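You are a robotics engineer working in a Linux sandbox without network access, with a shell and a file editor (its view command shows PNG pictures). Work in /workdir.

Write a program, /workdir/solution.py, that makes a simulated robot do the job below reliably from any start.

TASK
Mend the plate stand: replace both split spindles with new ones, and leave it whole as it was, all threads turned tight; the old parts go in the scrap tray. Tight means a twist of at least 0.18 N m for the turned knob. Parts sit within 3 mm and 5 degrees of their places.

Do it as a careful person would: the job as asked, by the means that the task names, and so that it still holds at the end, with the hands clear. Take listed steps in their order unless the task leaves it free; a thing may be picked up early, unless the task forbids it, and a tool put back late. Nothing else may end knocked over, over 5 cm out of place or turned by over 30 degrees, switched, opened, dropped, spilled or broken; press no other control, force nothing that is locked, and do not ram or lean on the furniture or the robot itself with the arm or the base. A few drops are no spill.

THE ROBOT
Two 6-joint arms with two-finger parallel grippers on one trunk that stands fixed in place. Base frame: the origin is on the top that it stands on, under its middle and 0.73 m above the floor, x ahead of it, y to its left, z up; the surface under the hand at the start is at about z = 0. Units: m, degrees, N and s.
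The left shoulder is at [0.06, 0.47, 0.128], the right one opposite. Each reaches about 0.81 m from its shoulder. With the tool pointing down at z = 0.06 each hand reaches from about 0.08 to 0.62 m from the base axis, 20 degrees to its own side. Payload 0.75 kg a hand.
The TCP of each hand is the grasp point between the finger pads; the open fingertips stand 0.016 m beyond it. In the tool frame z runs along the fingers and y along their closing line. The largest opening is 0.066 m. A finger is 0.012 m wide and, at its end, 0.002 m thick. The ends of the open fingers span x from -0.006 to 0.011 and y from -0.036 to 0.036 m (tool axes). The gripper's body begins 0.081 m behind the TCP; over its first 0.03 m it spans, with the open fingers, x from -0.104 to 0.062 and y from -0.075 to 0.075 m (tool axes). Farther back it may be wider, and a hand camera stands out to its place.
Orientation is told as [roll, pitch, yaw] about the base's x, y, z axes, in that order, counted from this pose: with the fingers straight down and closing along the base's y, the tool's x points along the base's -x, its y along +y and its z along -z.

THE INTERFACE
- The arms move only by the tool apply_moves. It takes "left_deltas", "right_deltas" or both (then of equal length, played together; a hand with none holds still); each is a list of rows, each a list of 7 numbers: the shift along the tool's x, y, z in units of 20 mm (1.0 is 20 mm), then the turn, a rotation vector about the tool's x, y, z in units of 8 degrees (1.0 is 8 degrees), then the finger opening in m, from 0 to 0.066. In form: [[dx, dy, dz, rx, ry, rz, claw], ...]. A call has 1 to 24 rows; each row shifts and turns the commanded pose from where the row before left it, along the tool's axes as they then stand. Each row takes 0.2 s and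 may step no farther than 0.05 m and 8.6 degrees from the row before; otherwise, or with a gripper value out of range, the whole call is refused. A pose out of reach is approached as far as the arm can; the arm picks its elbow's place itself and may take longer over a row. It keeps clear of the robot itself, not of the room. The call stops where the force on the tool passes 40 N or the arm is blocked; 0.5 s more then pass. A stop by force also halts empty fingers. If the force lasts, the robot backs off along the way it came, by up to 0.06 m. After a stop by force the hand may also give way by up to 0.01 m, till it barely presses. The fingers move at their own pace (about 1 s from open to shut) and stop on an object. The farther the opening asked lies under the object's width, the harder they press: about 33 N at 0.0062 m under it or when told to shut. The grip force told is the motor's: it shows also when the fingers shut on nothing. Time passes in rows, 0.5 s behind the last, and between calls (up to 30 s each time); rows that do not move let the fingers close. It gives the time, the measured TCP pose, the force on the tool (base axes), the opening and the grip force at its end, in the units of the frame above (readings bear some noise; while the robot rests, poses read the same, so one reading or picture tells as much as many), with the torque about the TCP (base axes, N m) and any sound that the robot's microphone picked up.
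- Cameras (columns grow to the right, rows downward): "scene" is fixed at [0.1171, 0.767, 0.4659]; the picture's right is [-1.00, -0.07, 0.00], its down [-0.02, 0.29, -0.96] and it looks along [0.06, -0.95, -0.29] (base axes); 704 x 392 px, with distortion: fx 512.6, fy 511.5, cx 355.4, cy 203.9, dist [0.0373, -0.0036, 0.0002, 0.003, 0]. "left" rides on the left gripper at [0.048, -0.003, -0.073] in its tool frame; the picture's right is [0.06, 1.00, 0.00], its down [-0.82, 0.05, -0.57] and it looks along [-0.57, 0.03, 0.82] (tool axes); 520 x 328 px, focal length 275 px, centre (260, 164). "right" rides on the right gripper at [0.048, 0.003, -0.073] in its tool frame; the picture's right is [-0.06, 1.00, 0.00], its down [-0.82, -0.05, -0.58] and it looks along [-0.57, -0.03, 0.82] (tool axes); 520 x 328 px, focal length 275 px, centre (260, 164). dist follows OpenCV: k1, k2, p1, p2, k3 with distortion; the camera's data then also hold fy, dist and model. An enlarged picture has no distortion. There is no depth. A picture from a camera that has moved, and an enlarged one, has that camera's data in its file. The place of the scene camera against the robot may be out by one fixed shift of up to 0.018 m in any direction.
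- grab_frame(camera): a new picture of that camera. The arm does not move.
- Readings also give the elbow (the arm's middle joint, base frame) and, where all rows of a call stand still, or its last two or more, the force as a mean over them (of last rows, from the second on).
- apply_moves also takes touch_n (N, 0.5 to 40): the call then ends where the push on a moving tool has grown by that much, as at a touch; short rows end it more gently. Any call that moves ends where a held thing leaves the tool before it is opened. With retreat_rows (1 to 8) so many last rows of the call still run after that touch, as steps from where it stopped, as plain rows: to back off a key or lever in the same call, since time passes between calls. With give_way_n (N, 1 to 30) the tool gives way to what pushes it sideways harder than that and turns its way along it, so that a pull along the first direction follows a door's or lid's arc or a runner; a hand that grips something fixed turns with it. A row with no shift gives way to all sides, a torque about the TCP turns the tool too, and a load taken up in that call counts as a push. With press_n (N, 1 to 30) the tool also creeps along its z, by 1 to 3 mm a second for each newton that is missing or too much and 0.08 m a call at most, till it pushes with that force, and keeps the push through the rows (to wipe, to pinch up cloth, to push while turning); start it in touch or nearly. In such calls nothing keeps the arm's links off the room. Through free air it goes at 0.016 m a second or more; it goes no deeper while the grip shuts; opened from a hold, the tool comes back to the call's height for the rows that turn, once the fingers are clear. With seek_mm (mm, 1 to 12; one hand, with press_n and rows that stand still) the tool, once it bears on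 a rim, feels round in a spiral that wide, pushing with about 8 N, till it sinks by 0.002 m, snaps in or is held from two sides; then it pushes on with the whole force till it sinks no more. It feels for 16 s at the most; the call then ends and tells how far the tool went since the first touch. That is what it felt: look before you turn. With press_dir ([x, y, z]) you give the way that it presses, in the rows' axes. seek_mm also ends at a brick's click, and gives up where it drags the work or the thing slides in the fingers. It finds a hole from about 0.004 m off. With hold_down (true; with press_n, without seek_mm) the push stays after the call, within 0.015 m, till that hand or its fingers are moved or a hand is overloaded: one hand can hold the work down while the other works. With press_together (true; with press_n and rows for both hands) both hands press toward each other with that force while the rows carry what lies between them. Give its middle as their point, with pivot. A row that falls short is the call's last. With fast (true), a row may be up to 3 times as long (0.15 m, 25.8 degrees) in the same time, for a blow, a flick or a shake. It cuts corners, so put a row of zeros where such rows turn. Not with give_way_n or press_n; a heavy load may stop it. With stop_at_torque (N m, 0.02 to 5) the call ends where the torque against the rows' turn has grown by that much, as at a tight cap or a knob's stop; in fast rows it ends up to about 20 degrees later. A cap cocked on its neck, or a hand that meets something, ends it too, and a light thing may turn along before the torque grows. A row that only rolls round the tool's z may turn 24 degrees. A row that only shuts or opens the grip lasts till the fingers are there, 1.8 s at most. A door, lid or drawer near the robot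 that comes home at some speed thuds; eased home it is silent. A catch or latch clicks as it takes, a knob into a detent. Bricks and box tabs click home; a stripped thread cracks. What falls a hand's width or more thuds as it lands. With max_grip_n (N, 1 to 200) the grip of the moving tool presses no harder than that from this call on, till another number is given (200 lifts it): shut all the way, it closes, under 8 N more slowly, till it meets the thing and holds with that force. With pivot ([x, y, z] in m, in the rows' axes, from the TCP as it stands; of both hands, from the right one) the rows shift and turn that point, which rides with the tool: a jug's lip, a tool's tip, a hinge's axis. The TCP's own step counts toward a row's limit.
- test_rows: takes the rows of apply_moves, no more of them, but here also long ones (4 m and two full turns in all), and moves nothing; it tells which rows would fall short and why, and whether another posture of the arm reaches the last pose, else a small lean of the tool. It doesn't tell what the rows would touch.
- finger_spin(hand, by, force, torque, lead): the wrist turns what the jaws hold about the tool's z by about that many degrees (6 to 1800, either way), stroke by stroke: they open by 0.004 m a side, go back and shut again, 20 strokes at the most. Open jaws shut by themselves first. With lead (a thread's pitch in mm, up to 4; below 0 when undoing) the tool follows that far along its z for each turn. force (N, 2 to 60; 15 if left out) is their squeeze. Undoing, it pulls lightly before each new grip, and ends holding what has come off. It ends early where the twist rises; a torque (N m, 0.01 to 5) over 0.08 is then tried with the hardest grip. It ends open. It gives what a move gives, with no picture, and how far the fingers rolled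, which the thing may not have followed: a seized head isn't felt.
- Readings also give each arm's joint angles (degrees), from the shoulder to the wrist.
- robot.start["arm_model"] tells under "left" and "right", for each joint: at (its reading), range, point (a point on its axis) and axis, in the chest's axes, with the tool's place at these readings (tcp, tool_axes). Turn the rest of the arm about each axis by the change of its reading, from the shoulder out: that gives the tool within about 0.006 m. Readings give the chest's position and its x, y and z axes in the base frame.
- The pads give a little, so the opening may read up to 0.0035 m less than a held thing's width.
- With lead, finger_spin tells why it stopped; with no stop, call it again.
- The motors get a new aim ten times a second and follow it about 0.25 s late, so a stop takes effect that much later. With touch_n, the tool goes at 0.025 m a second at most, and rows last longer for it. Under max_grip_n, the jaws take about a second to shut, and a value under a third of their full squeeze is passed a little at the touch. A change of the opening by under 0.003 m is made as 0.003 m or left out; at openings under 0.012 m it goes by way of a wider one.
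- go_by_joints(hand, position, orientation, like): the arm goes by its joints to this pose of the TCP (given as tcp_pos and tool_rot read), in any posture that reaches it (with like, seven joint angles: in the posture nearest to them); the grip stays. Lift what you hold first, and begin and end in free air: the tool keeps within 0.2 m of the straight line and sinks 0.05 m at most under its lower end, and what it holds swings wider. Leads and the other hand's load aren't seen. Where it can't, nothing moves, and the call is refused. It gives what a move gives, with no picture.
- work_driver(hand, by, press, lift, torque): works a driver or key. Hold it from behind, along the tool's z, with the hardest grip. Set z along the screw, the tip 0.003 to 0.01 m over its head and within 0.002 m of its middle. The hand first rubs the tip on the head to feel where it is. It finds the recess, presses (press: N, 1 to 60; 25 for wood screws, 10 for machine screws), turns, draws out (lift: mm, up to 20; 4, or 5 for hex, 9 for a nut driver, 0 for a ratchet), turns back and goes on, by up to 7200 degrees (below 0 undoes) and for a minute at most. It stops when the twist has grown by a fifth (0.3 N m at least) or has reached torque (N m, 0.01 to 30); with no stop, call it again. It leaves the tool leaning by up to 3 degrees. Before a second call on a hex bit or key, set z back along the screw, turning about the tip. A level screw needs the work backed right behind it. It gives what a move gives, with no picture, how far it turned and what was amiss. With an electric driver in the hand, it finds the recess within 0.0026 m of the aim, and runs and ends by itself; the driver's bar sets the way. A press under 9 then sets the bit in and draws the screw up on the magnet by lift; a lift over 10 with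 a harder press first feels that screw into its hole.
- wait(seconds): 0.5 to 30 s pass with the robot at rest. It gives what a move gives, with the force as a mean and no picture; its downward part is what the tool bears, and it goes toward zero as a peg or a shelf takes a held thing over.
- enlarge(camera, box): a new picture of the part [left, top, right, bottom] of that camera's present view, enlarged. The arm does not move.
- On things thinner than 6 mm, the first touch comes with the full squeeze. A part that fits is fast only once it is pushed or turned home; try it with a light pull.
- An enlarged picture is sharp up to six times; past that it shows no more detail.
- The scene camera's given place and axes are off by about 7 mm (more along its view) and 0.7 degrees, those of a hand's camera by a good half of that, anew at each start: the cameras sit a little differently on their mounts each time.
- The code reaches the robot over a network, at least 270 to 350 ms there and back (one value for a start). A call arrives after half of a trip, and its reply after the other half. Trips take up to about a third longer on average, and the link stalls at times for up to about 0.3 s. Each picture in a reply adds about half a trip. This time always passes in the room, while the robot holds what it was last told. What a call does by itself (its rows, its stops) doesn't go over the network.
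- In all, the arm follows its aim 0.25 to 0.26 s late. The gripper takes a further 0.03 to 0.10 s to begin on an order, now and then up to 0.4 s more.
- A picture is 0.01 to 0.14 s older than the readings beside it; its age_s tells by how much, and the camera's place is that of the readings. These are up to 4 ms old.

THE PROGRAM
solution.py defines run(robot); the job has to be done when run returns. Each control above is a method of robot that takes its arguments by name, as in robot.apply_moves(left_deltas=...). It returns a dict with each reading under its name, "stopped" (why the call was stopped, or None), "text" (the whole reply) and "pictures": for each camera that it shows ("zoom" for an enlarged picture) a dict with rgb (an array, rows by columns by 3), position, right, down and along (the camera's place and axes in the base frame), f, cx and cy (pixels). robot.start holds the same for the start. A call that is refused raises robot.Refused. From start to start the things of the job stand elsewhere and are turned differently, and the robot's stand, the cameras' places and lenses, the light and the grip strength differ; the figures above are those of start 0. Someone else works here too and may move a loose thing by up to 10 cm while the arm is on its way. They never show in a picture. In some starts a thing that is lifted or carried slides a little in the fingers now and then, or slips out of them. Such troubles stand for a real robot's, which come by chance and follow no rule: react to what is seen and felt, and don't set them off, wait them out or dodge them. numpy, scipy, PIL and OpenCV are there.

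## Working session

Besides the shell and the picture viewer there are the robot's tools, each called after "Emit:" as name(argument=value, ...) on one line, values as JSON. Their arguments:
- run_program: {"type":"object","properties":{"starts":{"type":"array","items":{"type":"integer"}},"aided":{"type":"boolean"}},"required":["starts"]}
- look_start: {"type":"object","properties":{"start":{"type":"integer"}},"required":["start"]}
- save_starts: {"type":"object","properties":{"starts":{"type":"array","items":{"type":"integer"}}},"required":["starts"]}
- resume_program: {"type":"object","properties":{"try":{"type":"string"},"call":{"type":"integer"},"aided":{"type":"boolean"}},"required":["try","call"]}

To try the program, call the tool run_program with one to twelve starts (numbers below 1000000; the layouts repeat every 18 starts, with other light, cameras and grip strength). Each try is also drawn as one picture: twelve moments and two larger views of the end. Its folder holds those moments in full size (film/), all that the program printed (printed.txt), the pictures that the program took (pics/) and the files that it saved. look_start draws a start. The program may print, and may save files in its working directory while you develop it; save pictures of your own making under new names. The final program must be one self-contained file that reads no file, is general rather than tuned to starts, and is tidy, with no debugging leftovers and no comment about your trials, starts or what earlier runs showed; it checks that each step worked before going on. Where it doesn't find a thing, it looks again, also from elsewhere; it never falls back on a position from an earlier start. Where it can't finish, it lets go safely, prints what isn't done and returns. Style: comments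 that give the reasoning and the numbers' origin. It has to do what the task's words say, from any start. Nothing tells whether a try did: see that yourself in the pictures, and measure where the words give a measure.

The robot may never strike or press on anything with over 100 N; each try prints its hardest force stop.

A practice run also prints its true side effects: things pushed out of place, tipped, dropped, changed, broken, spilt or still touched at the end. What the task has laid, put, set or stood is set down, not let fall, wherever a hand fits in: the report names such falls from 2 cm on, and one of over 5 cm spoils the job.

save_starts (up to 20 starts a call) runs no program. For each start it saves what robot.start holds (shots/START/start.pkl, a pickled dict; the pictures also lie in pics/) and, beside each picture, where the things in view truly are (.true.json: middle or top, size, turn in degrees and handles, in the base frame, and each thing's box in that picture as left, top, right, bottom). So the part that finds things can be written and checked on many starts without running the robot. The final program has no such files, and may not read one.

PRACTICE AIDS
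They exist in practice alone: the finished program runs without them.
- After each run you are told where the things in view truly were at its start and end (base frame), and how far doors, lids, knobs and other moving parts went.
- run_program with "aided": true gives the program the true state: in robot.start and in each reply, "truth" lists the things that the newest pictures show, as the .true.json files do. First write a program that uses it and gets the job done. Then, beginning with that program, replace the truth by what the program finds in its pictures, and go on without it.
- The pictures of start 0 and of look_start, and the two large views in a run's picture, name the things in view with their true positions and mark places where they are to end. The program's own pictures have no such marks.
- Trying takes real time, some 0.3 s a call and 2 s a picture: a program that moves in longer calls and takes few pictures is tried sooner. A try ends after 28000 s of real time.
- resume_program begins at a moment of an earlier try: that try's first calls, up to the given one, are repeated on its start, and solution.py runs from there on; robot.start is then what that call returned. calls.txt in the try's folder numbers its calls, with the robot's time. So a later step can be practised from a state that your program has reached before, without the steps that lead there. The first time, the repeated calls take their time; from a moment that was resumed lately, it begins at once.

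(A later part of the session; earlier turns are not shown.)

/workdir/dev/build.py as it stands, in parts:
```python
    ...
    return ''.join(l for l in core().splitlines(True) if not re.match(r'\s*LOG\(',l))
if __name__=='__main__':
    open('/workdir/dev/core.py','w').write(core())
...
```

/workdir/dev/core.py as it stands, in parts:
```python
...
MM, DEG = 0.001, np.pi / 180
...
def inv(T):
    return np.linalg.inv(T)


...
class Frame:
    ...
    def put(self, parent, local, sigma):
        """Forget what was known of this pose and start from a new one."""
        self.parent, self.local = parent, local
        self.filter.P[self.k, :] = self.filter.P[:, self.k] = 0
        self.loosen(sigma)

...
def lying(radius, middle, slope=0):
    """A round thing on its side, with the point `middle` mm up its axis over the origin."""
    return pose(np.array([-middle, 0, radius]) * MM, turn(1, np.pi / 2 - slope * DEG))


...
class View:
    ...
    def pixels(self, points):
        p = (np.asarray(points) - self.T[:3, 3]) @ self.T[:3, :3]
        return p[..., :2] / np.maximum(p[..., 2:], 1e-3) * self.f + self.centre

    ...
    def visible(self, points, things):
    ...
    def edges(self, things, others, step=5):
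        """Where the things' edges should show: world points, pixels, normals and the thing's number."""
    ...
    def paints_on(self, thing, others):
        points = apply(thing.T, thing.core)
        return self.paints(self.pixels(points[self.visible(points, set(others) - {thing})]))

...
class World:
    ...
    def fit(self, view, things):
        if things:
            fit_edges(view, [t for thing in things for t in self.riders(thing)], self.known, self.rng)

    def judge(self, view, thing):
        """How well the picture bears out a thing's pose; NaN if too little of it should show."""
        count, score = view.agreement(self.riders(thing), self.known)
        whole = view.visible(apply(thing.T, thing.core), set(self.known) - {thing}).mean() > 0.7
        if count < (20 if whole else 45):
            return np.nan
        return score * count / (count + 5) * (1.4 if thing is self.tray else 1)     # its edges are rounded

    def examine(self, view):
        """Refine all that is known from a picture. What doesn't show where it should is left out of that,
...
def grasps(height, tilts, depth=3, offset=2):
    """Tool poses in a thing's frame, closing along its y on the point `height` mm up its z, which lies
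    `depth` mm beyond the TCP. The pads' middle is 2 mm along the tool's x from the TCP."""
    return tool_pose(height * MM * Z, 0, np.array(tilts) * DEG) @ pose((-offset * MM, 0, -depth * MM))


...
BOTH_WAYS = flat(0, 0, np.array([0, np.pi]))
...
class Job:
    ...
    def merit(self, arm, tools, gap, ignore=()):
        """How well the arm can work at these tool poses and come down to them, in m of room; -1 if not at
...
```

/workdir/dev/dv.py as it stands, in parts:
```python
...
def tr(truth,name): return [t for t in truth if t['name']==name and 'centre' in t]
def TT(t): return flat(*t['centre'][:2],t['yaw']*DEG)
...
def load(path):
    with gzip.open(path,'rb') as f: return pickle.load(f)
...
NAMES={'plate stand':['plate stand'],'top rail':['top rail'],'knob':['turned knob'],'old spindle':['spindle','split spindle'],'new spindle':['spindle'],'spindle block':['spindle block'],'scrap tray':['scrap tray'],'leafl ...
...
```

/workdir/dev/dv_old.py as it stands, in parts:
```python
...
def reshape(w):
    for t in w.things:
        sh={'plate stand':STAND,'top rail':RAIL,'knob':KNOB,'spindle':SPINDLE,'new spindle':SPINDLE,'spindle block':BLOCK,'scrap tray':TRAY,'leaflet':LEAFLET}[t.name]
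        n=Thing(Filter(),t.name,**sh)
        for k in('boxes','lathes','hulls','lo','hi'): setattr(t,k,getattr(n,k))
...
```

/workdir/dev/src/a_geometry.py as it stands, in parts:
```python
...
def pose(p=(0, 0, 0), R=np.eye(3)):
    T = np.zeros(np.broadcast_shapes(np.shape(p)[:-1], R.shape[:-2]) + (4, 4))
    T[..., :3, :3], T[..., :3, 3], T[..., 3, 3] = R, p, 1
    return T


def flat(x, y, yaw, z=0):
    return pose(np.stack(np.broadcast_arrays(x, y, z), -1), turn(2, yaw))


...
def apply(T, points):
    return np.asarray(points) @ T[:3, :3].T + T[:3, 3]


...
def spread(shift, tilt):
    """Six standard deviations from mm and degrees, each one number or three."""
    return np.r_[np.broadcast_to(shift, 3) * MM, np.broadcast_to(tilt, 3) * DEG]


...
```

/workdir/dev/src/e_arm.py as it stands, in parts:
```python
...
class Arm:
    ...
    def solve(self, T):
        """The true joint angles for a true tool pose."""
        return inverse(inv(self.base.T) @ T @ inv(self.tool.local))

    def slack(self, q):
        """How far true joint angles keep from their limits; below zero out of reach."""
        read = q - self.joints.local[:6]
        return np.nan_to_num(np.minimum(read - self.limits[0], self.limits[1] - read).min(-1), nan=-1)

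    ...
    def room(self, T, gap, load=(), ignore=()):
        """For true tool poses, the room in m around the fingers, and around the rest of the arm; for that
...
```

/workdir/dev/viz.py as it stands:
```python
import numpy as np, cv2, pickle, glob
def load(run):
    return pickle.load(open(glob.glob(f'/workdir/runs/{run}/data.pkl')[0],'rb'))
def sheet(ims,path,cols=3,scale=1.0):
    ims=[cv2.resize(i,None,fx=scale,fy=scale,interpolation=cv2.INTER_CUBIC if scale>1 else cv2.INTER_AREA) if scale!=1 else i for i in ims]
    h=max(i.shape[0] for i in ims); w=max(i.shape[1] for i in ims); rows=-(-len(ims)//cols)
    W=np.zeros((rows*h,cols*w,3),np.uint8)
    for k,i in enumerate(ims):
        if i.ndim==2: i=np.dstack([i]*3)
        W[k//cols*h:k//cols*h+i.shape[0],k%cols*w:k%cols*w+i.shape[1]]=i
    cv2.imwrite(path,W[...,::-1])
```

View /workdir/pics/s.jpg

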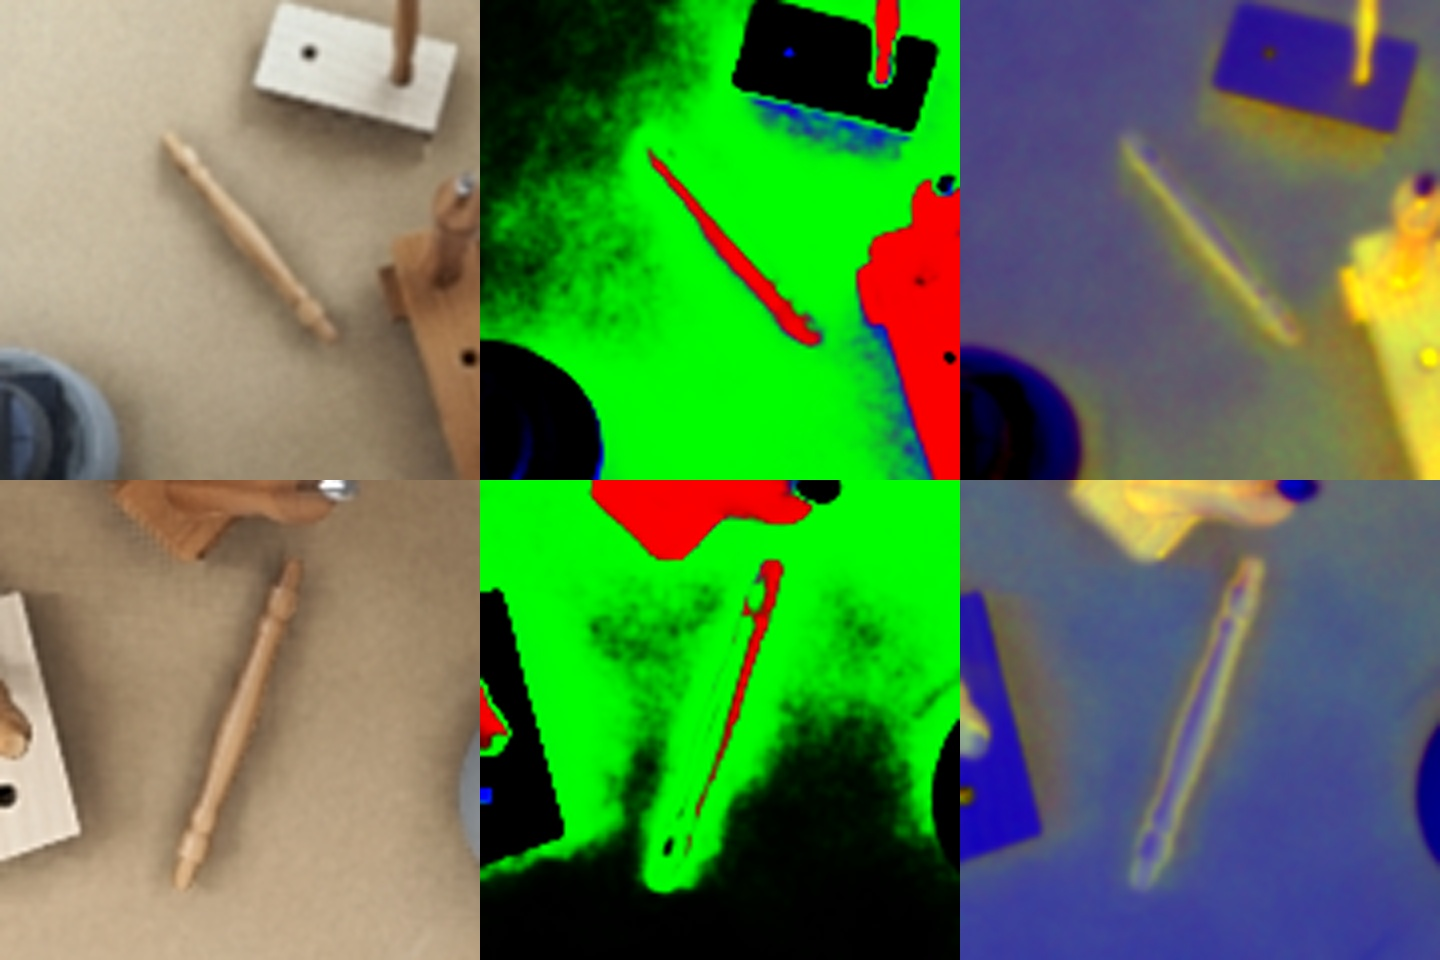

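```bash
cd /workdir/dev; export OPENBLAS_NUM_THREADS=1; cat > t54.py <<'EOF'
from dv import *
import sys
builtins.LOG=lambda *a:None
def fallen(w,truth,t):
    st=tr(truth,'plate stand')
    names=NAMES[t.name] if t.name!='old spindle' else ['split spindle']
    c=[x for n in names for x in tr(truth,n) if x['centre'][2]<.04 and (t.name!='knob' or x['tilt']>30)]
    return c,st
for s in(420,421,423,424,425):
    d=f'/workdir/runs/046_start{s}'; W=load(d+'/fail.gz')[0]; k=[i for i,t in enumerate(W.things) if 'spindle' in t.name and t.name!='spindle block' and t.parent is None]
    print(s,k,[W.things[i].name for i in k])
    fs=sorted(glob.glob(d+'/v*.gz')); shown=0
    for f in fs:
        w,n,m=load(f); t=w.things[k[0]]
        if t.parent is not None: continue
        c,st=fallen(w,m['truth'],t)
        if not c: continue
        if shown==0: print(c)
        shown+=1
        if shown>12: break
        v=m['view']; v.T=v.camera.T
        print(n,'scene' if v.camera is w.scene else 'hand',bool(t.lost),t.placed,t.middle*1000,[x['centre'] for x in c][-1])
EOF
python3 t54.py 2>&1 | cut -c1-420 | head -70
```

```text
420 [10] ['new spindle']
[{'name': 'spindle', 'centre': [0.126, 0.106, 0.007], 'size': [0.013, 0.013, 0.148], 'yaw': 34.0, 'tilt': 90, 'foot_top_z': [-0.001, 0.014]}]
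360 hand True False [174.22  38.82 166.73] [0.126, 0.106, 0.007]
361 scene True False [173.99  38.92 166.65] [0.126, 0.106, 0.007]
366 hand True False [173.93  39.   166.66] [0.126, 0.106, 0.007]
372 hand True False [173.94  38.97 166.66] [0.126, 0.106, 0.007]
378 hand True False [173.92  38.97 166.62] [0.126, 0.106, 0.007]
383 hand True False [173.93  38.97 166.61] [0.126, 0.106, 0.007]
384 scene True False [173.94  38.96 166.59] [0.126, 0.106, 0.007]
390 hand True False [173.93  38.94 166.6 ] [0.126, 0.106, 0.007]
396 hand True False [173.92  38.93 166.59] [0.126, 0.106, 0.007]
401 hand True False [173.98  38.93 166.61] [0.126, 0.106, 0.007]
406 hand True False [173.98  38.92 166.62] [0.126, 0.106, 0.007]
407 scene True False [173.98  38.91 166.65] [0.126, 0.106, 0.007]
421 [4] ['old spindle']
[{'name': 'split spindle', 'centre': [0.188, -0.123, 0.007], 'size': [0.013, 0.013, 0.148], 'yaw': 51.0, 'tilt': 90, 'foot_top_z': [-0.003, 0.016]}]
220 hand True False [ 366.44 -124.49  214.86] [0.188, -0.123, 0.007]
221 scene True False [ 366.55 -124.08  214.85] [0.188, -0.123, 0.007]
228 hand True True [ 198.26 -127.48    6.5 ] [0.188, -0.123, 0.007]
234 hand True True [ 198.26 -127.48    6.5 ] [0.188, -0.123, 0.007]
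423 [6] ['old spindle']
[{'name': 'split spindle', 'centre': [0.209, -0.299, 0.011], 'size': [0.013, 0.013, 0.148], 'yaw': 80.0, 'tilt': 90, 'foot_top_z': [0.002, 0.02]}, {'name': 'split spindle', 'centre': [0.123, -0.255, 0.007], 'size': [0.013, 0.013, 0.148], 'yaw': -89.0, 'tilt': 90, 'foot_top_z': [-0.002, 0.015]}]
345 hand True False [ 126.88 -225.24  226.3 ] [0.123, -0.255, 0.007]
346 scene True True [ 125.39 -255.08    6.5 ] [0.123, -0.255, 0.007]
353 hand True True [ 125.39 -255.08    6.5 ] [0.123, -0.255, 0.007]
359 hand True True [ 125.39 -255.08    6.5 ] [0.123, -0.255, 0.007]
424 [10] ['new spindle']
[{'name': 'spindle', 'centre': [0.198, 0.115, 0.016], 'size': [0.013, 0.013, 0.148], 'yaw': -149.0, 'tilt': 81, 'foot_top_z': [-0.004, 0.035]}]
272 hand True False [258.88  82.57 139.52] [0.198, 0.115, 0.016]
273 scene True False [259.03  82.68 139.55] [0.198, 0.115, 0.016]
278 hand True False [259.08  82.67 139.56] [0.198, 0.115, 0.016]
283 hand True False [259.1   82.71 139.56] [0.198, 0.115, 0.016]
288 hand True True [203.61 113.52   6.5 ] [0.198, 0.115, 0.016]
294 hand True True [203.61 113.52   6.5 ] [0.198, 0.115, 0.016]
295 scene True True [203.61 113.52   6.5 ] [0.198, 0.115, 0.016]
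301 hand True True [203.61 113.52   6.5 ] [0.198, 0.115, 0.016]
307 hand True True [203.61 113.52   6.5 ] [0.198, 0.115, 0.016]
314 hand True True [203.61 113.52   6.5 ] [0.198, 0.115, 0.016]
320 hand True True [203.61 113.52   6.5 ] [0.198, 0.115, 0.016]
321 scene True True [203.61 113.52   6.5 ] [0.198, 0.115, 0.016]
425 [4] ['old spindle']
[{'name': 'split spindle', 'centre': [0.378, 0.084, 0.018], 'size': [0.013, 0.013, 0.148], 'yaw': -25.0, 'tilt': 90, 'foot_top_z': [0.009, 0.028]}]
224 hand True False [343.94  -2.05 257.96] [0.378, 0.084, 0.018]
225 scene True True [377.23  81.51   6.5 ] [0.378, 0.084, 0.018]
232 hand True True [377.23  81.51   6.5 ] [0.378, 0.084, 0.018]
238 hand True True [377.23  81.51   6.5 ] [0.378, 0.084, 0.018]
244 hand True True [377.23  81.51   6.5 ] [0.378, 0.084, 0.018]
251 hand False True [375.59  91.65   6.5 ] [0.378, 0.084, 0.018]
254 hand False True [377.8   85.03   6.5 ] [0.378, 0.084, 0.018]
260 hand True True [377.86  85.     6.5 ] [0.378, 0.084, 0.018]
261 scene False True [375.42  78.83   6.5 ] [0.378, 0.084, 0.018]
266 hand False True [375.4   78.38   6.5 ] [0.378, 0.084, 0.018]
269 hand False True [377.93  84.71   6.5 ] [0.378, 0.084, 0.018]
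276 hand True True [377.96  84.68   6.5 ] [0.378, 0.084, 0.018]
```

```bash
cd /workdir/dev; export OPENBLAS_NUM_THREADS=1; cat > t55.py <<'EOF'
from dv import *
import sys
builtins.LOG=lambda *a:None
CASES={420:(10,(.126,.106,.0065),34,0),421:(4,(.188,-.123,.0065),51,0),423:(6,(.123,-.255,.0065),-89,0),424:(10,(.198,.115,.016),-149,9),425:(4,(.378,.084,.018),-25,0)}
def views(s):
    d=f'/workdir/runs/046_start{s}'; k,c,yaw,slope=CASES[s]; last=None
    for f in sorted(glob.glob(d+'/v*.gz')):
        w,n,m=load(f); t=w.things[k]; st=tr(m['truth'],'plate stand'); last=st or last
        if t.parent is not None: continue
        T=w.stand.T@inv(TT(last[0]))@flat(c[0],c[1],yaw*DEG,c[2]-.0065)@lying(6.5,74,slope)
        yield w,n,m['view'],t,T
if __name__=='__main__':
  ims=[]
  for s in CASES:
    for i,(w,n,v,t,T) in enumerate(views(s)):
        if i>13: break
        t.placed=False; t.lost=None; w.examine(v); t.placed=True
        t.put(None,T,spread(3,2)); w.fit(v,[t]); vis=v.visible(apply(t.T,t.core),set(w.known)-{t}).mean()
        if vis<.3: continue
        pa=v.paints_on(t,w.known)[:,t.paint].mean()
        print(s,n,'scene' if v.camera is w.scene else 'hand ',f'd {np.linalg.norm(t.middle-v.T[:3,3])*1000:.0f} vis {vis:.1f} judge {w.judge(v,t):.2f} paint {pa:.2f}',(t.middle-apply(T,(0,0,.074)))*1000)
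        c=v.pixels(t.middle); M=np.array([[2,0,110-2*c[0]],[0,2,110-2*c[1]]]); im=cv2.warpAffine(v.rgb,M,(220,220)); 
        for x in v.edges([t],w.known)[1]: cv2.circle(im,tuple((x*2+M[:,2]).round().astype(int).tolist()),1,(0,255,0),-1)
        cv2.putText(im,f'{s} {n}',(3,14),0,.5,(255,255,0),1); ims.append(im)
  sheet(ims,'/workdir/pics/s.jpg',8,1)
EOF
python3 t55.py
```

```text
420 360 hand  d 501 vis 1.0 judge 0.04 paint 0.07 [ 4.47 -3.41  0.08]
420 361 scene d 958 vis 1.0 judge 0.03 paint 0.07 [1.89 2.45 1.14]
420 366 hand  d 556 vis 1.0 judge 0.05 paint 0.08 [ 3.18 -1.57 -0.58]
420 372 hand  d 537 vis 1.0 judge -0.00 paint 0.00 [ 1.7  -0.31 -0.69]
420 378 hand  d 506 vis 0.8 judge -0.00 paint 0.07 [0.26 0.64 0.1 ]
420 383 hand  d 504 vis 0.8 judge 0.00 paint 0.09 [ 1.65 -3.8  -1.18]
420 384 scene d 958 vis 1.0 judge 0.04 paint 0.07 [ 3.22 -0.25  1.85]
420 390 hand  d 486 vis 0.3 judge nan paint 0.00 [-0.99  1.33  0.95]
420 396 hand  d 507 vis 0.7 judge 0.02 paint 0.00 [ 0.74 -1.92  0.18]
420 401 hand  d 556 vis 0.7 judge nan paint 0.16 [ 2.01 -3.14 -2.72]
420 406 hand  d 556 vis 1.0 judge 0.03 paint 0.05 [-0.45 -2.27  0.89]
420 407 scene d 958 vis 1.0 judge 0.03 paint 0.08 [2.65 0.57 1.57]
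420 412 hand  d 568 vis 0.9 judge 0.02 paint 0.05 [1.63 1.47 0.81]
420 418 hand  d 549 vis 1.0 judge 0.04 paint 0.00 [ 3.2  -1.3  -1.92]
421 220 hand  d 558 vis 0.9 judge 0.04 paint 0.03 [ 0.52 -2.03  2.03]
421 221 scene d 1036 vis 1.0 judge -0.04 paint 0.24 [ 2.12 -2.17  4.99]
421 228 hand  d 571 vis 1.0 judge 0.04 paint 0.05 [-1.3   3.57  0.67]
421 234 hand  d 515 vis 0.8 judge 0.00 paint 0.11 [ 0.29  1.16 -1.  ]
423 345 hand  d 548 vis 0.6 judge nan paint 0.10 [ 1.84 -0.58  0.16]
423 346 scene d 1297 vis 0.8 judge 0.05 paint 0.19 [ 5.16  1.55 -1.01]
423 353 hand  d 522 vis 0.9 judge 0.24 paint 0.05 [ 2.44  0.89 -0.08]
423 359 hand  d 607 vis 0.4 judge nan paint 0.02 [ 6.14 -1.03 -0.73]
424 272 hand  d 493 vis 1.0 judge 0.04 paint 0.05 [-0.42 -0.2   0.79]
424 273 scene d 1046 vis 1.0 judge 0.06 paint 0.09 [-0.66  3.67  1.98]
424 278 hand  d 558 vis 1.0 judge 0.04 paint 0.03 [-0.24  2.18  1.83]
424 283 hand  d 487 vis 1.0 judge 0.02 paint 0.08 [-2.93  4.81 -0.05]
424 288 hand  d 495 vis 1.0 judge 0.01 paint 0.18 [-0.94  5.14  2.94]
424 294 hand  d 453 vis 1.0 judge 0.01 paint 0.06 [-3.38  1.47  0.55]
424 295 scene d 1045 vis 1.0 judge 0.03 paint 0.17 [-1.08  2.08  0.91]
424 301 hand  d 478 vis 1.0 judge 0.04 paint 0.18 [1.52 1.42 1.74]
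424 307 hand  d 452 vis 1.0 judge 0.02 paint 0.00 [-4.2   4.73  2.1 ]
424 314 hand  d 546 vis 0.8 judge 0.13 paint 0.23 [-2.71  6.34  6.64]
424 321 scene d 1046 vis 1.0 judge 0.02 paint 0.16 [-1.84  1.17 -0.44]
424 327 hand  d 553 vis 1.0 judge 0.08 paint 0.22 [-3.28  4.48  3.98]
424 333 hand  d 432 vis 0.8 judge 0.01 paint 0.10 [-1.4   2.14 -0.77]
425 224 hand  d 501 vis 0.5 judge nan paint 0.16 [-0.28  2.43 -1.09]
425 225 scene d 996 vis 0.5 judge nan paint 0.01 [-0.03  1.78 -1.37]
425 232 hand  d 526 vis 0.6 judge nan paint 0.44 [1.98 3.58 1.78]
425 238 hand  d 460 vis 0.4 judge nan paint 0.18 [ 2.28  1.57 -0.48]
425 244 hand  d 479 vis 0.3 judge nan paint 0.47 [-1.17 -1.58 -0.82]
425 260 hand  d 440 vis 0.8 judge 0.24 paint 0.63 [ 6.54  7.95 -6.56]
425 261 scene d 995 vis 0.4 judge nan paint 0.04 [-1.66  0.35 -0.73]
425 266 hand  d 152 vis 0.4 judge 0.18 paint 0.20 [ 5.06  0.32 -4.03]
425 276 hand  d 470 vis 0.4 judge nan paint 0.19 [1.8  1.21 0.03]
425 282 hand  d 512 vis 0.6 judge nan paint 0.29 [1.2  2.44 3.07]
```

View /workdir/pics/s.jpg

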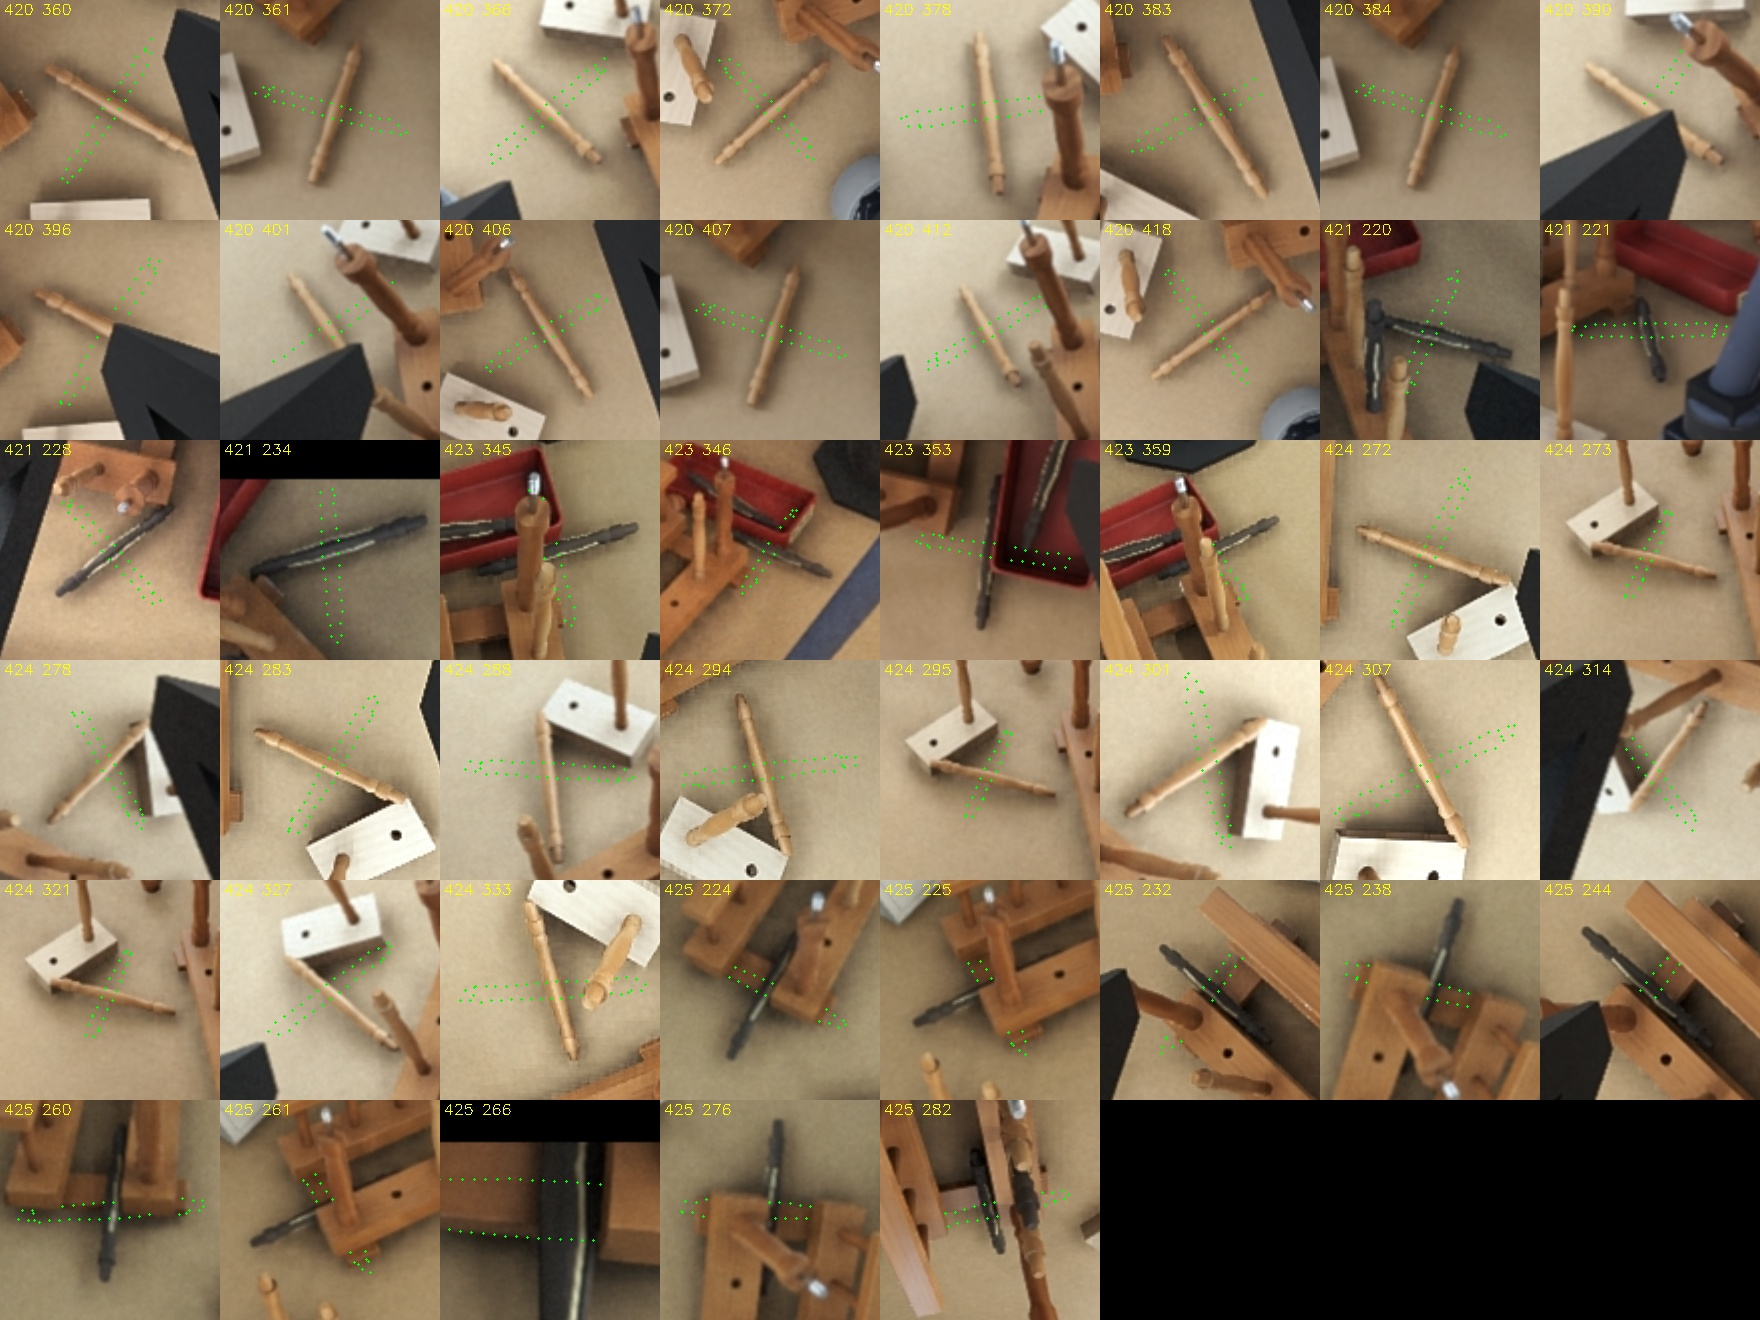

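```bash
cd /workdir/dev; export OPENBLAS_NUM_THREADS=1; sed -i 's/yaw\*DEG,c\[2\]/(yaw-90)*DEG,c[2]/' t55.py; python3 t55.py
```

```text
420 360 hand  d 502 vis 0.9 judge 0.26 paint 0.31 [-1.08 -1.3   0.11]
420 361 scene d 958 vis 1.0 judge 0.25 paint 0.46 [-0.18 -0.85  0.6 ]
420 366 hand  d 557 vis 1.0 judge 0.31 paint 0.31 [-1.19  0.84  1.05]
420 372 hand  d 537 vis 1.0 judge 0.24 paint 0.07 [ 0.59 -0.6   0.12]
420 378 hand  d 506 vis 1.0 judge 0.33 paint 0.27 [-0.29 -0.97 -0.31]
420 383 hand  d 504 vis 1.0 judge 0.33 paint 0.29 [-0.68 -0.73 -0.36]
420 384 scene d 959 vis 1.0 judge 0.28 paint 0.39 [-0.12 -0.95 -0.04]
420 390 hand  d 485 vis 0.6 judge nan paint 0.20 [-0.97 -0.22  0.61]
420 396 hand  d 507 vis 0.4 judge nan paint 0.66 [-0.31 -1.56  0.43]
420 401 hand  d 556 vis 0.6 judge nan paint 0.16 [-0.89 -0.9  -0.11]
420 406 hand  d 557 vis 1.0 judge 0.26 paint 0.21 [-0.81 -1.41 -0.43]
420 407 scene d 959 vis 1.0 judge 0.26 paint 0.47 [-0.26 -0.71  0.25]
420 412 hand  d 568 vis 1.0 judge 0.31 paint 0.36 [ 0.19 -0.1  -0.56]
420 418 hand  d 549 vis 1.0 judge 0.21 paint 0.11 [-0.75 -0.79 -0.03]
421 220 hand  d 559 vis 0.9 judge 0.51 paint 0.46 [ 0.77 -0.6   0.26]
421 221 scene d 1036 vis 1.0 judge 0.39 paint 0.91 [ 0.38  0.35 -0.48]
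421 228 hand  d 571 vis 1.0 judge 0.33 paint 0.75 [ 0.43 -0.65 -0.17]
421 234 hand  d 515 vis 1.0 judge 0.47 paint 0.42 [-0.14  0.7  -0.27]
423 345 hand  d 548 vis 0.8 judge 0.47 paint 0.91 [-0.93  0.46  0.8 ]
423 346 scene d 1295 vis 0.9 judge 0.41 paint 0.92 [-0.72  0.42 -0.72]
423 353 hand  d 523 vis 1.0 judge 0.36 paint 0.34 [-0.46  0.16 -0.37]
423 359 hand  d 608 vis 0.8 judge 0.43 paint 0.82 [-0.78  0.26 -0.46]
424 272 hand  d 494 vis 1.0 judge 0.30 paint 0.95 [ 1.02  1.11 -1.05]
424 273 scene d 1045 vis 1.0 judge 0.27 paint 0.98 [-4.2  -3.43 -4.76]
424 278 hand  d 558 vis 0.9 judge 0.30 paint 0.97 [-2.47 -3.49 -3.58]
424 283 hand  d 489 vis 1.0 judge 0.41 paint 0.98 [-2.28 -0.62 -1.64]
424 288 hand  d 494 vis 1.0 judge 0.29 paint 0.86 [-0.29  0.21  1.02]
424 294 hand  d 455 vis 1.0 judge 0.24 paint 0.87 [ 1.19  2.07 -2.41]
424 295 scene d 1045 vis 1.0 judge 0.22 paint 0.99 [-4.41 -3.29 -4.78]
424 301 hand  d 477 vis 1.0 judge 0.31 paint 0.89 [-4.47 -1.01 -0.01]
424 307 hand  d 455 vis 1.0 judge 0.33 paint 0.60 [ 0.85 -0.78 -3.71]
424 314 hand  d 544 vis 1.0 judge 0.33 paint 0.84 [-1.82 -2.93 -1.05]
424 320 hand  d 381 vis 0.4 judge nan paint 0.08 [-0.28  0.63 -0.89]
424 321 scene d 1045 vis 1.0 judge 0.26 paint 0.99 [-4.34 -3.14 -4.66]
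424 327 hand  d 552 vis 1.0 judge 0.32 paint 0.86 [-1.29 -2.31 -1.29]
424 333 hand  d 434 vis 1.0 judge 0.21 paint 0.91 [ 1.58  0.98 -1.69]
425 224 hand  d 503 vis 0.9 judge 0.52 paint 0.83 [ 1.99  0.29 -1.68]
425 225 scene d 996 vis 0.4 judge nan paint 0.87 [-1.25  1.1  -1.08]
425 232 hand  d 526 vis 1.0 judge 0.38 paint 0.97 [ 0.46 -0.68 -0.36]
425 238 hand  d 460 vis 0.8 judge 0.45 paint 0.64 [ 1.81 -0.32  0.48]
425 244 hand  d 478 vis 1.0 judge 0.48 paint 0.96 [0.86 0.91 0.47]
425 251 hand  d 147 vis 0.4 judge 0.60 paint 0.91 [ 1.07 -0.08  3.19]
425 254 hand  d 123 vis 0.4 judge 0.55 paint 0.88 [0.36 0.21 2.01]
425 260 hand  d 441 vis 1.0 judge 0.43 paint 0.79 [ 0.84 -0.6  -0.56]
425 261 scene d 995 vis 0.4 judge nan paint 0.88 [-1.21  0.87 -0.96]
425 266 hand  d 149 vis 0.6 judge 0.32 paint 0.93 [ 3.41 -0.98 -0.3 ]
425 269 hand  d 131 vis 0.4 judge 0.57 paint 0.91 [0.46 0.39 2.27]
425 276 hand  d 471 vis 0.8 judge 0.41 paint 0.80 [ 1.84 -0.75 -0.44]
425 282 hand  d 511 vis 1.0 judge 0.43 paint 0.85 [-0.02  0.17  0.9 ]
```

View /workdir/pics/s.jpg

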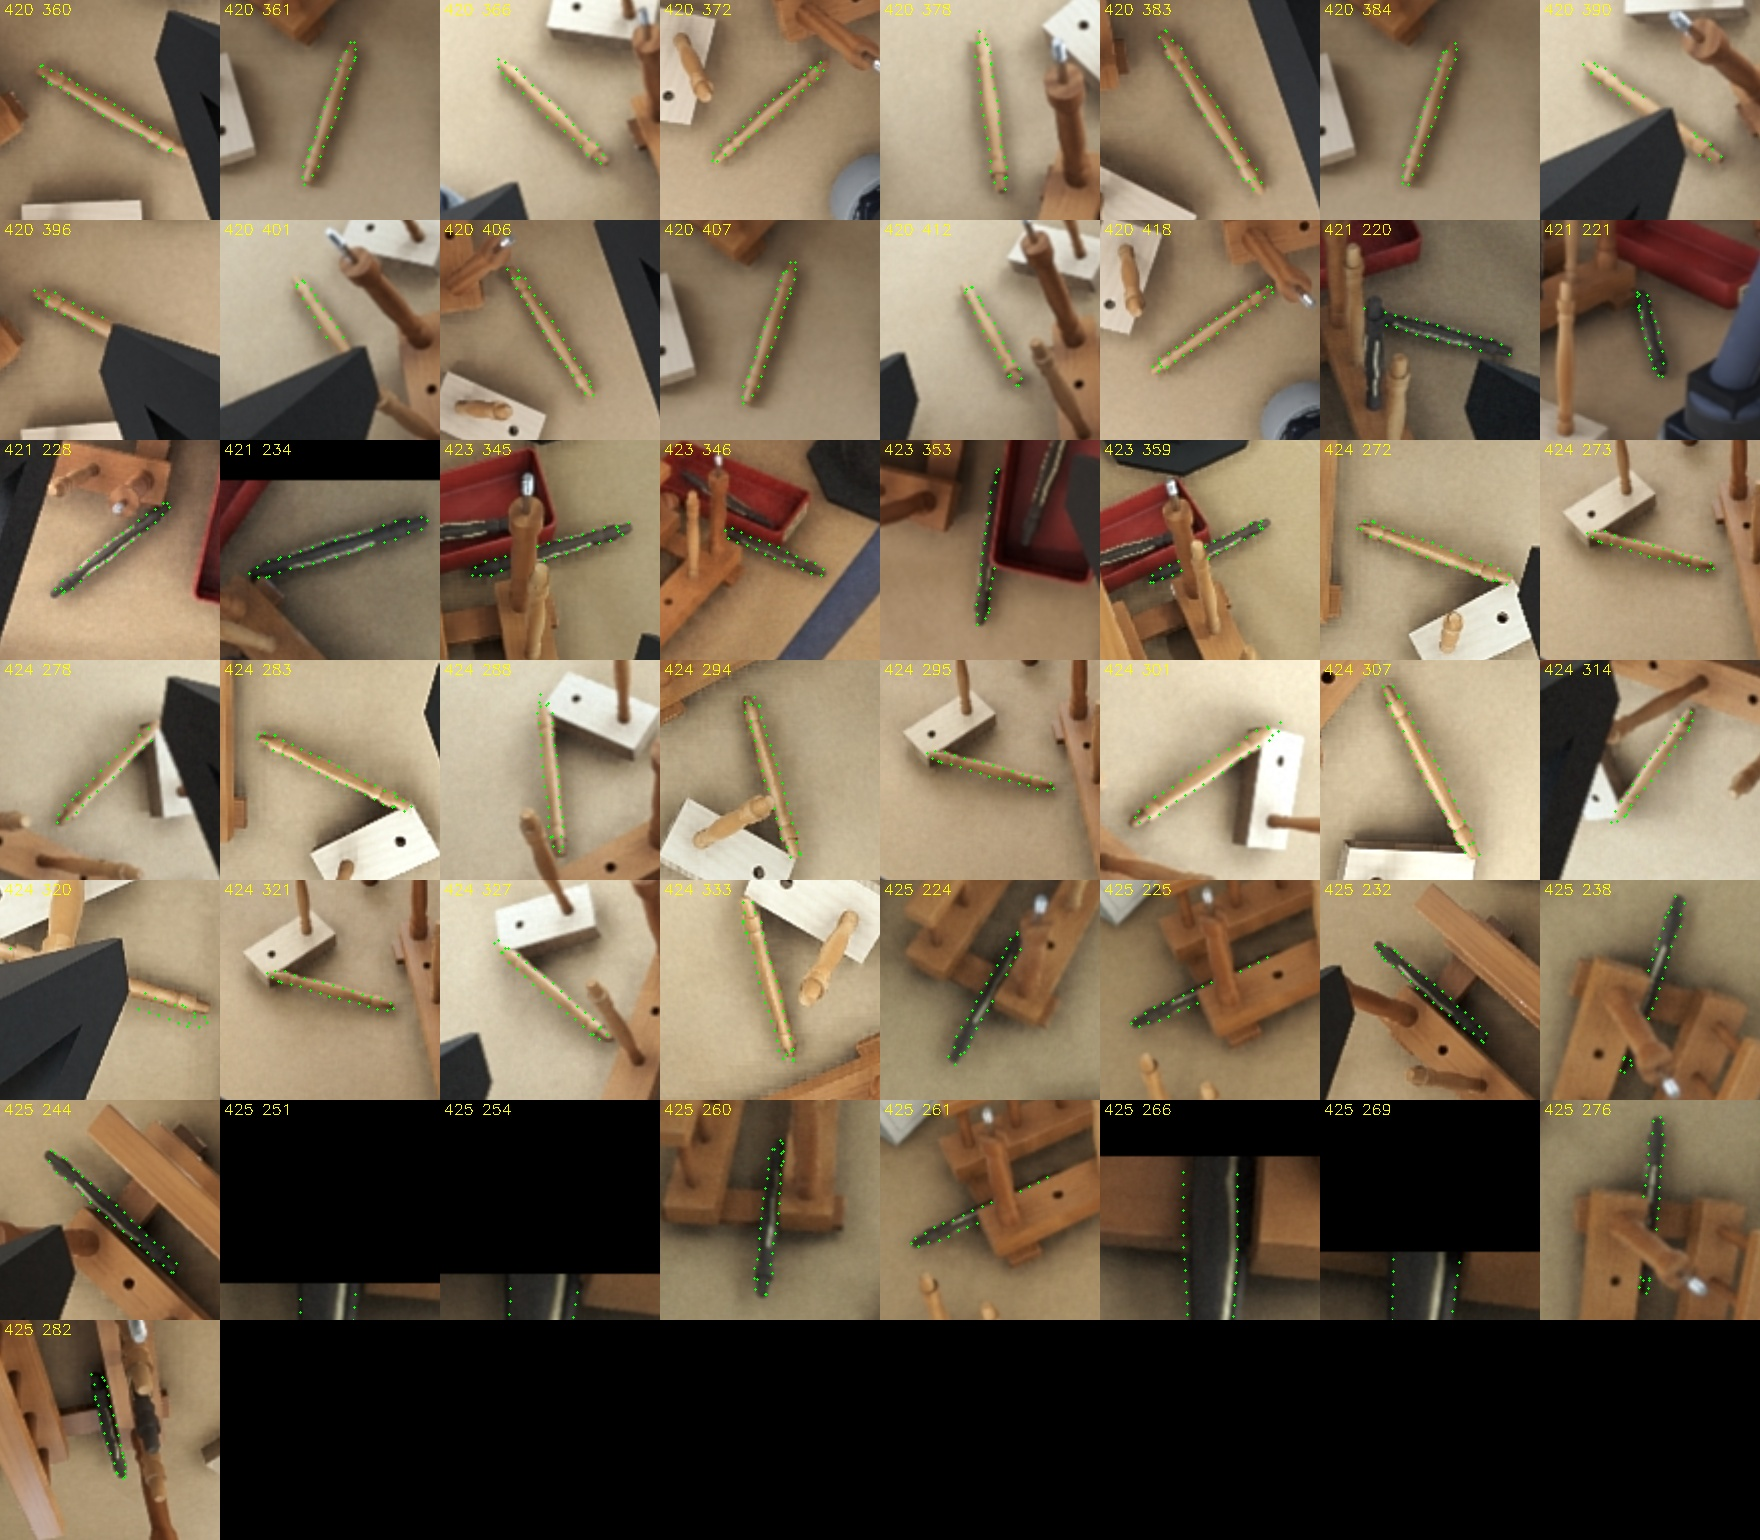

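```bash
cd /workdir/dev; export OPENBLAS_NUM_THREADS=1; cat > t56.py <<'EOF'
from dv import *
builtins.LOG=lambda *a:None
for s,k in((421,4),(423,6),(424,10),(422,1)):
    w,n,m=load(f'/workdir/runs/046_start{s}/fail.gz'); j=m['job']; t=w.things[k]
    print(s,t.name,t.middle*1000,t.lost,t.T[:3,2],t.T[:3,0])
    if k==1:
        H=np.array([pose((x*MM,0,0))@way@grasps(17,range(-45,46,5)) for x in(0,) for way in BOTH_WAYS]).reshape(-1,4,4)
        for a in w.arms: 
            r=a.room(t.T@H,.042,ignore=[t]); print(a.name,r.T*1000)
        continue
    for name,hs,rolls,gap in(('now',[20,128],[0],.029),('gap',[20,128],[0],.023),('along',[20,35,55,74,93,113,128],[0],.023),('roll',[20,35,55,74,93,113,128],[-25,-12,0,12,25],.023)):
        H=np.array([flat(0,0,(r+b)*DEG)@grasps(h,[*range(-90,-34,5),*range(35,91,5)],depth=12,offset=3.5) for h in hs for r in rolls for b in(0,180)]).reshape(-1,4,4)
        out=[]
        for a in w.arms:
            r=a.room(t.T@H,gap,ignore=[t]); me=j.merit(a,t.T@H,gap,[t])
            out.append(f"{a.name} reach {(a.slack(a.solve(t.T@H))>0).sum()} fingers {(r[:,0]>.0015).sum()} body {(r[:,1]>.004).sum()} ok {(me>-1).sum()}")
        print('  ',name,len(H),out)
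EOF
python3 t56.py
```

```text
421 old spindle [ 194.23 -123.47    6.5 ] None [-0.78  0.63  0.  ] [-0.  0. -1.]
   now 96 ['left reach 0 fingers 0 body 0 ok 0', 'right reach 12 fingers 0 body 0 ok 0']
   gap 96 ['left reach 0 fingers 0 body 0 ok 0', 'right reach 12 fingers 0 body 0 ok 0']
   along 336 ['left reach 0 fingers 0 body 0 ok 0', 'right reach 42 fingers 28 body 0 ok 0']
   roll 1680 ['left reach 97 fingers 0 body 1 ok 0', 'right reach 214 fingers 28 body 17 ok 0']
423 old spindle [ 124.73 -254.42    6.5 ] None [-1.   -0.03 -0.  ] [ 0.  0. -1.]
   now 96 ['left reach 0 fingers 0 body 0 ok 0', 'right reach 8 fingers 0 body 0 ok 0']
   gap 96 ['left reach 0 fingers 0 body 0 ok 0', 'right reach 8 fingers 0 body 0 ok 0']
   along 336 ['left reach 0 fingers 0 body 0 ok 0', 'right reach 21 fingers 0 body 0 ok 0']
   roll 1680 ['left reach 0 fingers 0 body 0 ok 0', 'right reach 111 fingers 0 body 22 ok 0']
424 new spindle [201.65 112.12   6.5 ] None [ 0.55 -0.83 -0.  ] [-0.  0. -1.]
   now 96 ['left reach 26 fingers 6 body 0 ok 0', 'right reach 39 fingers 10 body 0 ok 0']
   gap 96 ['left reach 26 fingers 6 body 0 ok 0', 'right reach 39 fingers 10 body 0 ok 0']
   along 336 ['left reach 97 fingers 72 body 0 ok 0', 'right reach 143 fingers 98 body 0 ok 0']
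   roll 1680 ['left reach 568 fingers 72 body 60 ok 0', 'right reach 538 fingers 98 body 7 ok 0']
422 top rail [ 367.81 -247.43   10.  ] None [-0. -0.  1.] [ 0.38 -0.93 -0.  ]
left [[-458.37 -458.37 -458.37 -458.37 -458.37 -458.37 -458.37 -458.37 -458.37 -458.37 -458.37 -458.37 -458.37 -458.37 -458.37 -458.37 -458.37 -458.37 -458.37 -458.37 -458.37 -458.37 -458.37 -458.37
  -458.37 -458.37 -458.37 -458.37 -458.37 -458.37 -458.37 -458.37 -458.37 -458.37 -458.37 -458.37 -458.37 -458.37]
 [-458.37 -458.37 -458.37 -458.37 -458.37 -458.37 -458.37 -458.37 -458.37 -458.37 -458.37 -458.37 -458.37 -458.37 -458.37 -458.37 -458.37 -458.37 -458.37 -458.37 -458.37 -458.37 -458.37 -458.37
  -458.37 -458.37 -458.37 -458.37 -458.37 -458.37 -458.37 -458.37 -458.37 -458.37 -458.37 -458.37 -458.37 -458.37]]
right [[-10.07 -10.53  -8.86  -8.93  -9.18  -9.47  -9.21  -8.85  -8.47  -8.07  -7.64  -7.39  -7.42  -7.46  -7.49  -7.42  -7.35  -7.27  -7.66  -7.45  -7.43  -7.33  -7.23  -7.15  -7.09  -7.04  -7.    -7.25
   -7.67  -8.08  -8.46  -8.82  -9.16  -9.46  -9.27  -9.03  -9.58 -10.63]
 [-11.7   -5.5    1.19   8.07  15.07  22.14  22.91  13.58   4.17  -5.31 -14.82 -23.22 -28.48 -27.56 -23.36 -27.67 -28.65 -31.03 -34.9  -34.34 -33.04 -29.36 -25.65 -28.53 -24.43 -27.8  -25.65 -22.72
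  -18.99 -11.51  -2.31   3.14   9.57  17.57  26.35  26.67  20.76  14.87]]
```

```bash
cd /workdir/runs; ls 040_start102 | grep -v "^[ov][0-9]"; for r in 040_start102 043_start305 046_start422; do python3 - $r <<'EOF'
import json,sys,os
f=sys.argv[1]+'/truth.jsonl'
if os.path.exists(f):
    last=None
    for l in open(f):
        n,T=json.loads(l)
        for t in T:
            if t[0]=='top rail' and (last is None or max(abs(a-b) for a,b in zip(t[1],last))>.012): print(sys.argv[1],n,t); last=t[1]
EOF
done
```

```text
calls.txt
fail.gz
film
film.png
log.txt
pics
printed.txt
s0.gz
s1.gz
s2.gz
s3.gz
s4.gz
s5.gz
s6.gz
solution.py
step0.gz
step1.gz
step2.gz
step3.gz
step4.gz
step5.gz
step6.gz
step7.gz
truth.json
truth.jsonl
040_start102 1 ['top rail', [0.164, -0.028, 0.166], -84.0, 0]
040_start102 205 ['top rail', [0.173, -0.034, 0.209], -89.0, 0]
040_start102 206 ['top rail', [0.413, 0.327, 0.182], 170.0, 49]
040_start102 207 ['top rail', [0.339, 0.285, 0.053], 139.0, 1]
040_start102 210 ['top rail', [0.338, 0.292, 0.015], 139.0, 0]
040_start102 381 ['top rail', [0.342, 0.287, 0.039], 140.0, 0]
040_start102 382 ['top rail', [0.328, 0.266, 0.01], 140.0, 0]
043_start305 1 ['top rail', [0.165, -0.083, 0.166], -82.0, 0]
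043_start305 218 ['top rail', [0.173, -0.075, 0.213], -85.0, 0]
043_start305 219 ['top rail', [0.357, 0.239, 0.131], -158.0, 35]
043_start305 220 ['top rail', [0.303, 0.295, 0.01], 173.0, 0]
043_start305 600 ['top rail', [0.303, 0.295, 0.055], 173.0, 0]
043_start305 601 ['top rail', [0.212, -0.05, 0.232], -92.0, 8]
043_start305 602 ['top rail', [0.172, -0.072, 0.222], -86.0, 1]
043_start305 605 ['top rail', [0.172, -0.073, 0.206], -85.0, 0]
043_start305 615 ['top rail', [0.173, -0.077, 0.193], -85.0, 0]
043_start305 636 ['top rail', [0.172, -0.079, 0.179], -85.0, 0]
043_start305 666 ['top rail', [0.172, -0.083, 0.166], -85.0, 0]
046_start422 1 ['top rail', [0.293, -0.045, 0.166], -81.0, 0]
046_start422 202 ['top rail', [0.293, -0.049, 0.214], -82.0, 0]
046_start422 203 ['top rail', [0.405, -0.244, 0.202], -64.0, 10]
046_start422 204 ['top rail', [0.385, -0.256, 0.02], -68.0, 91]
```

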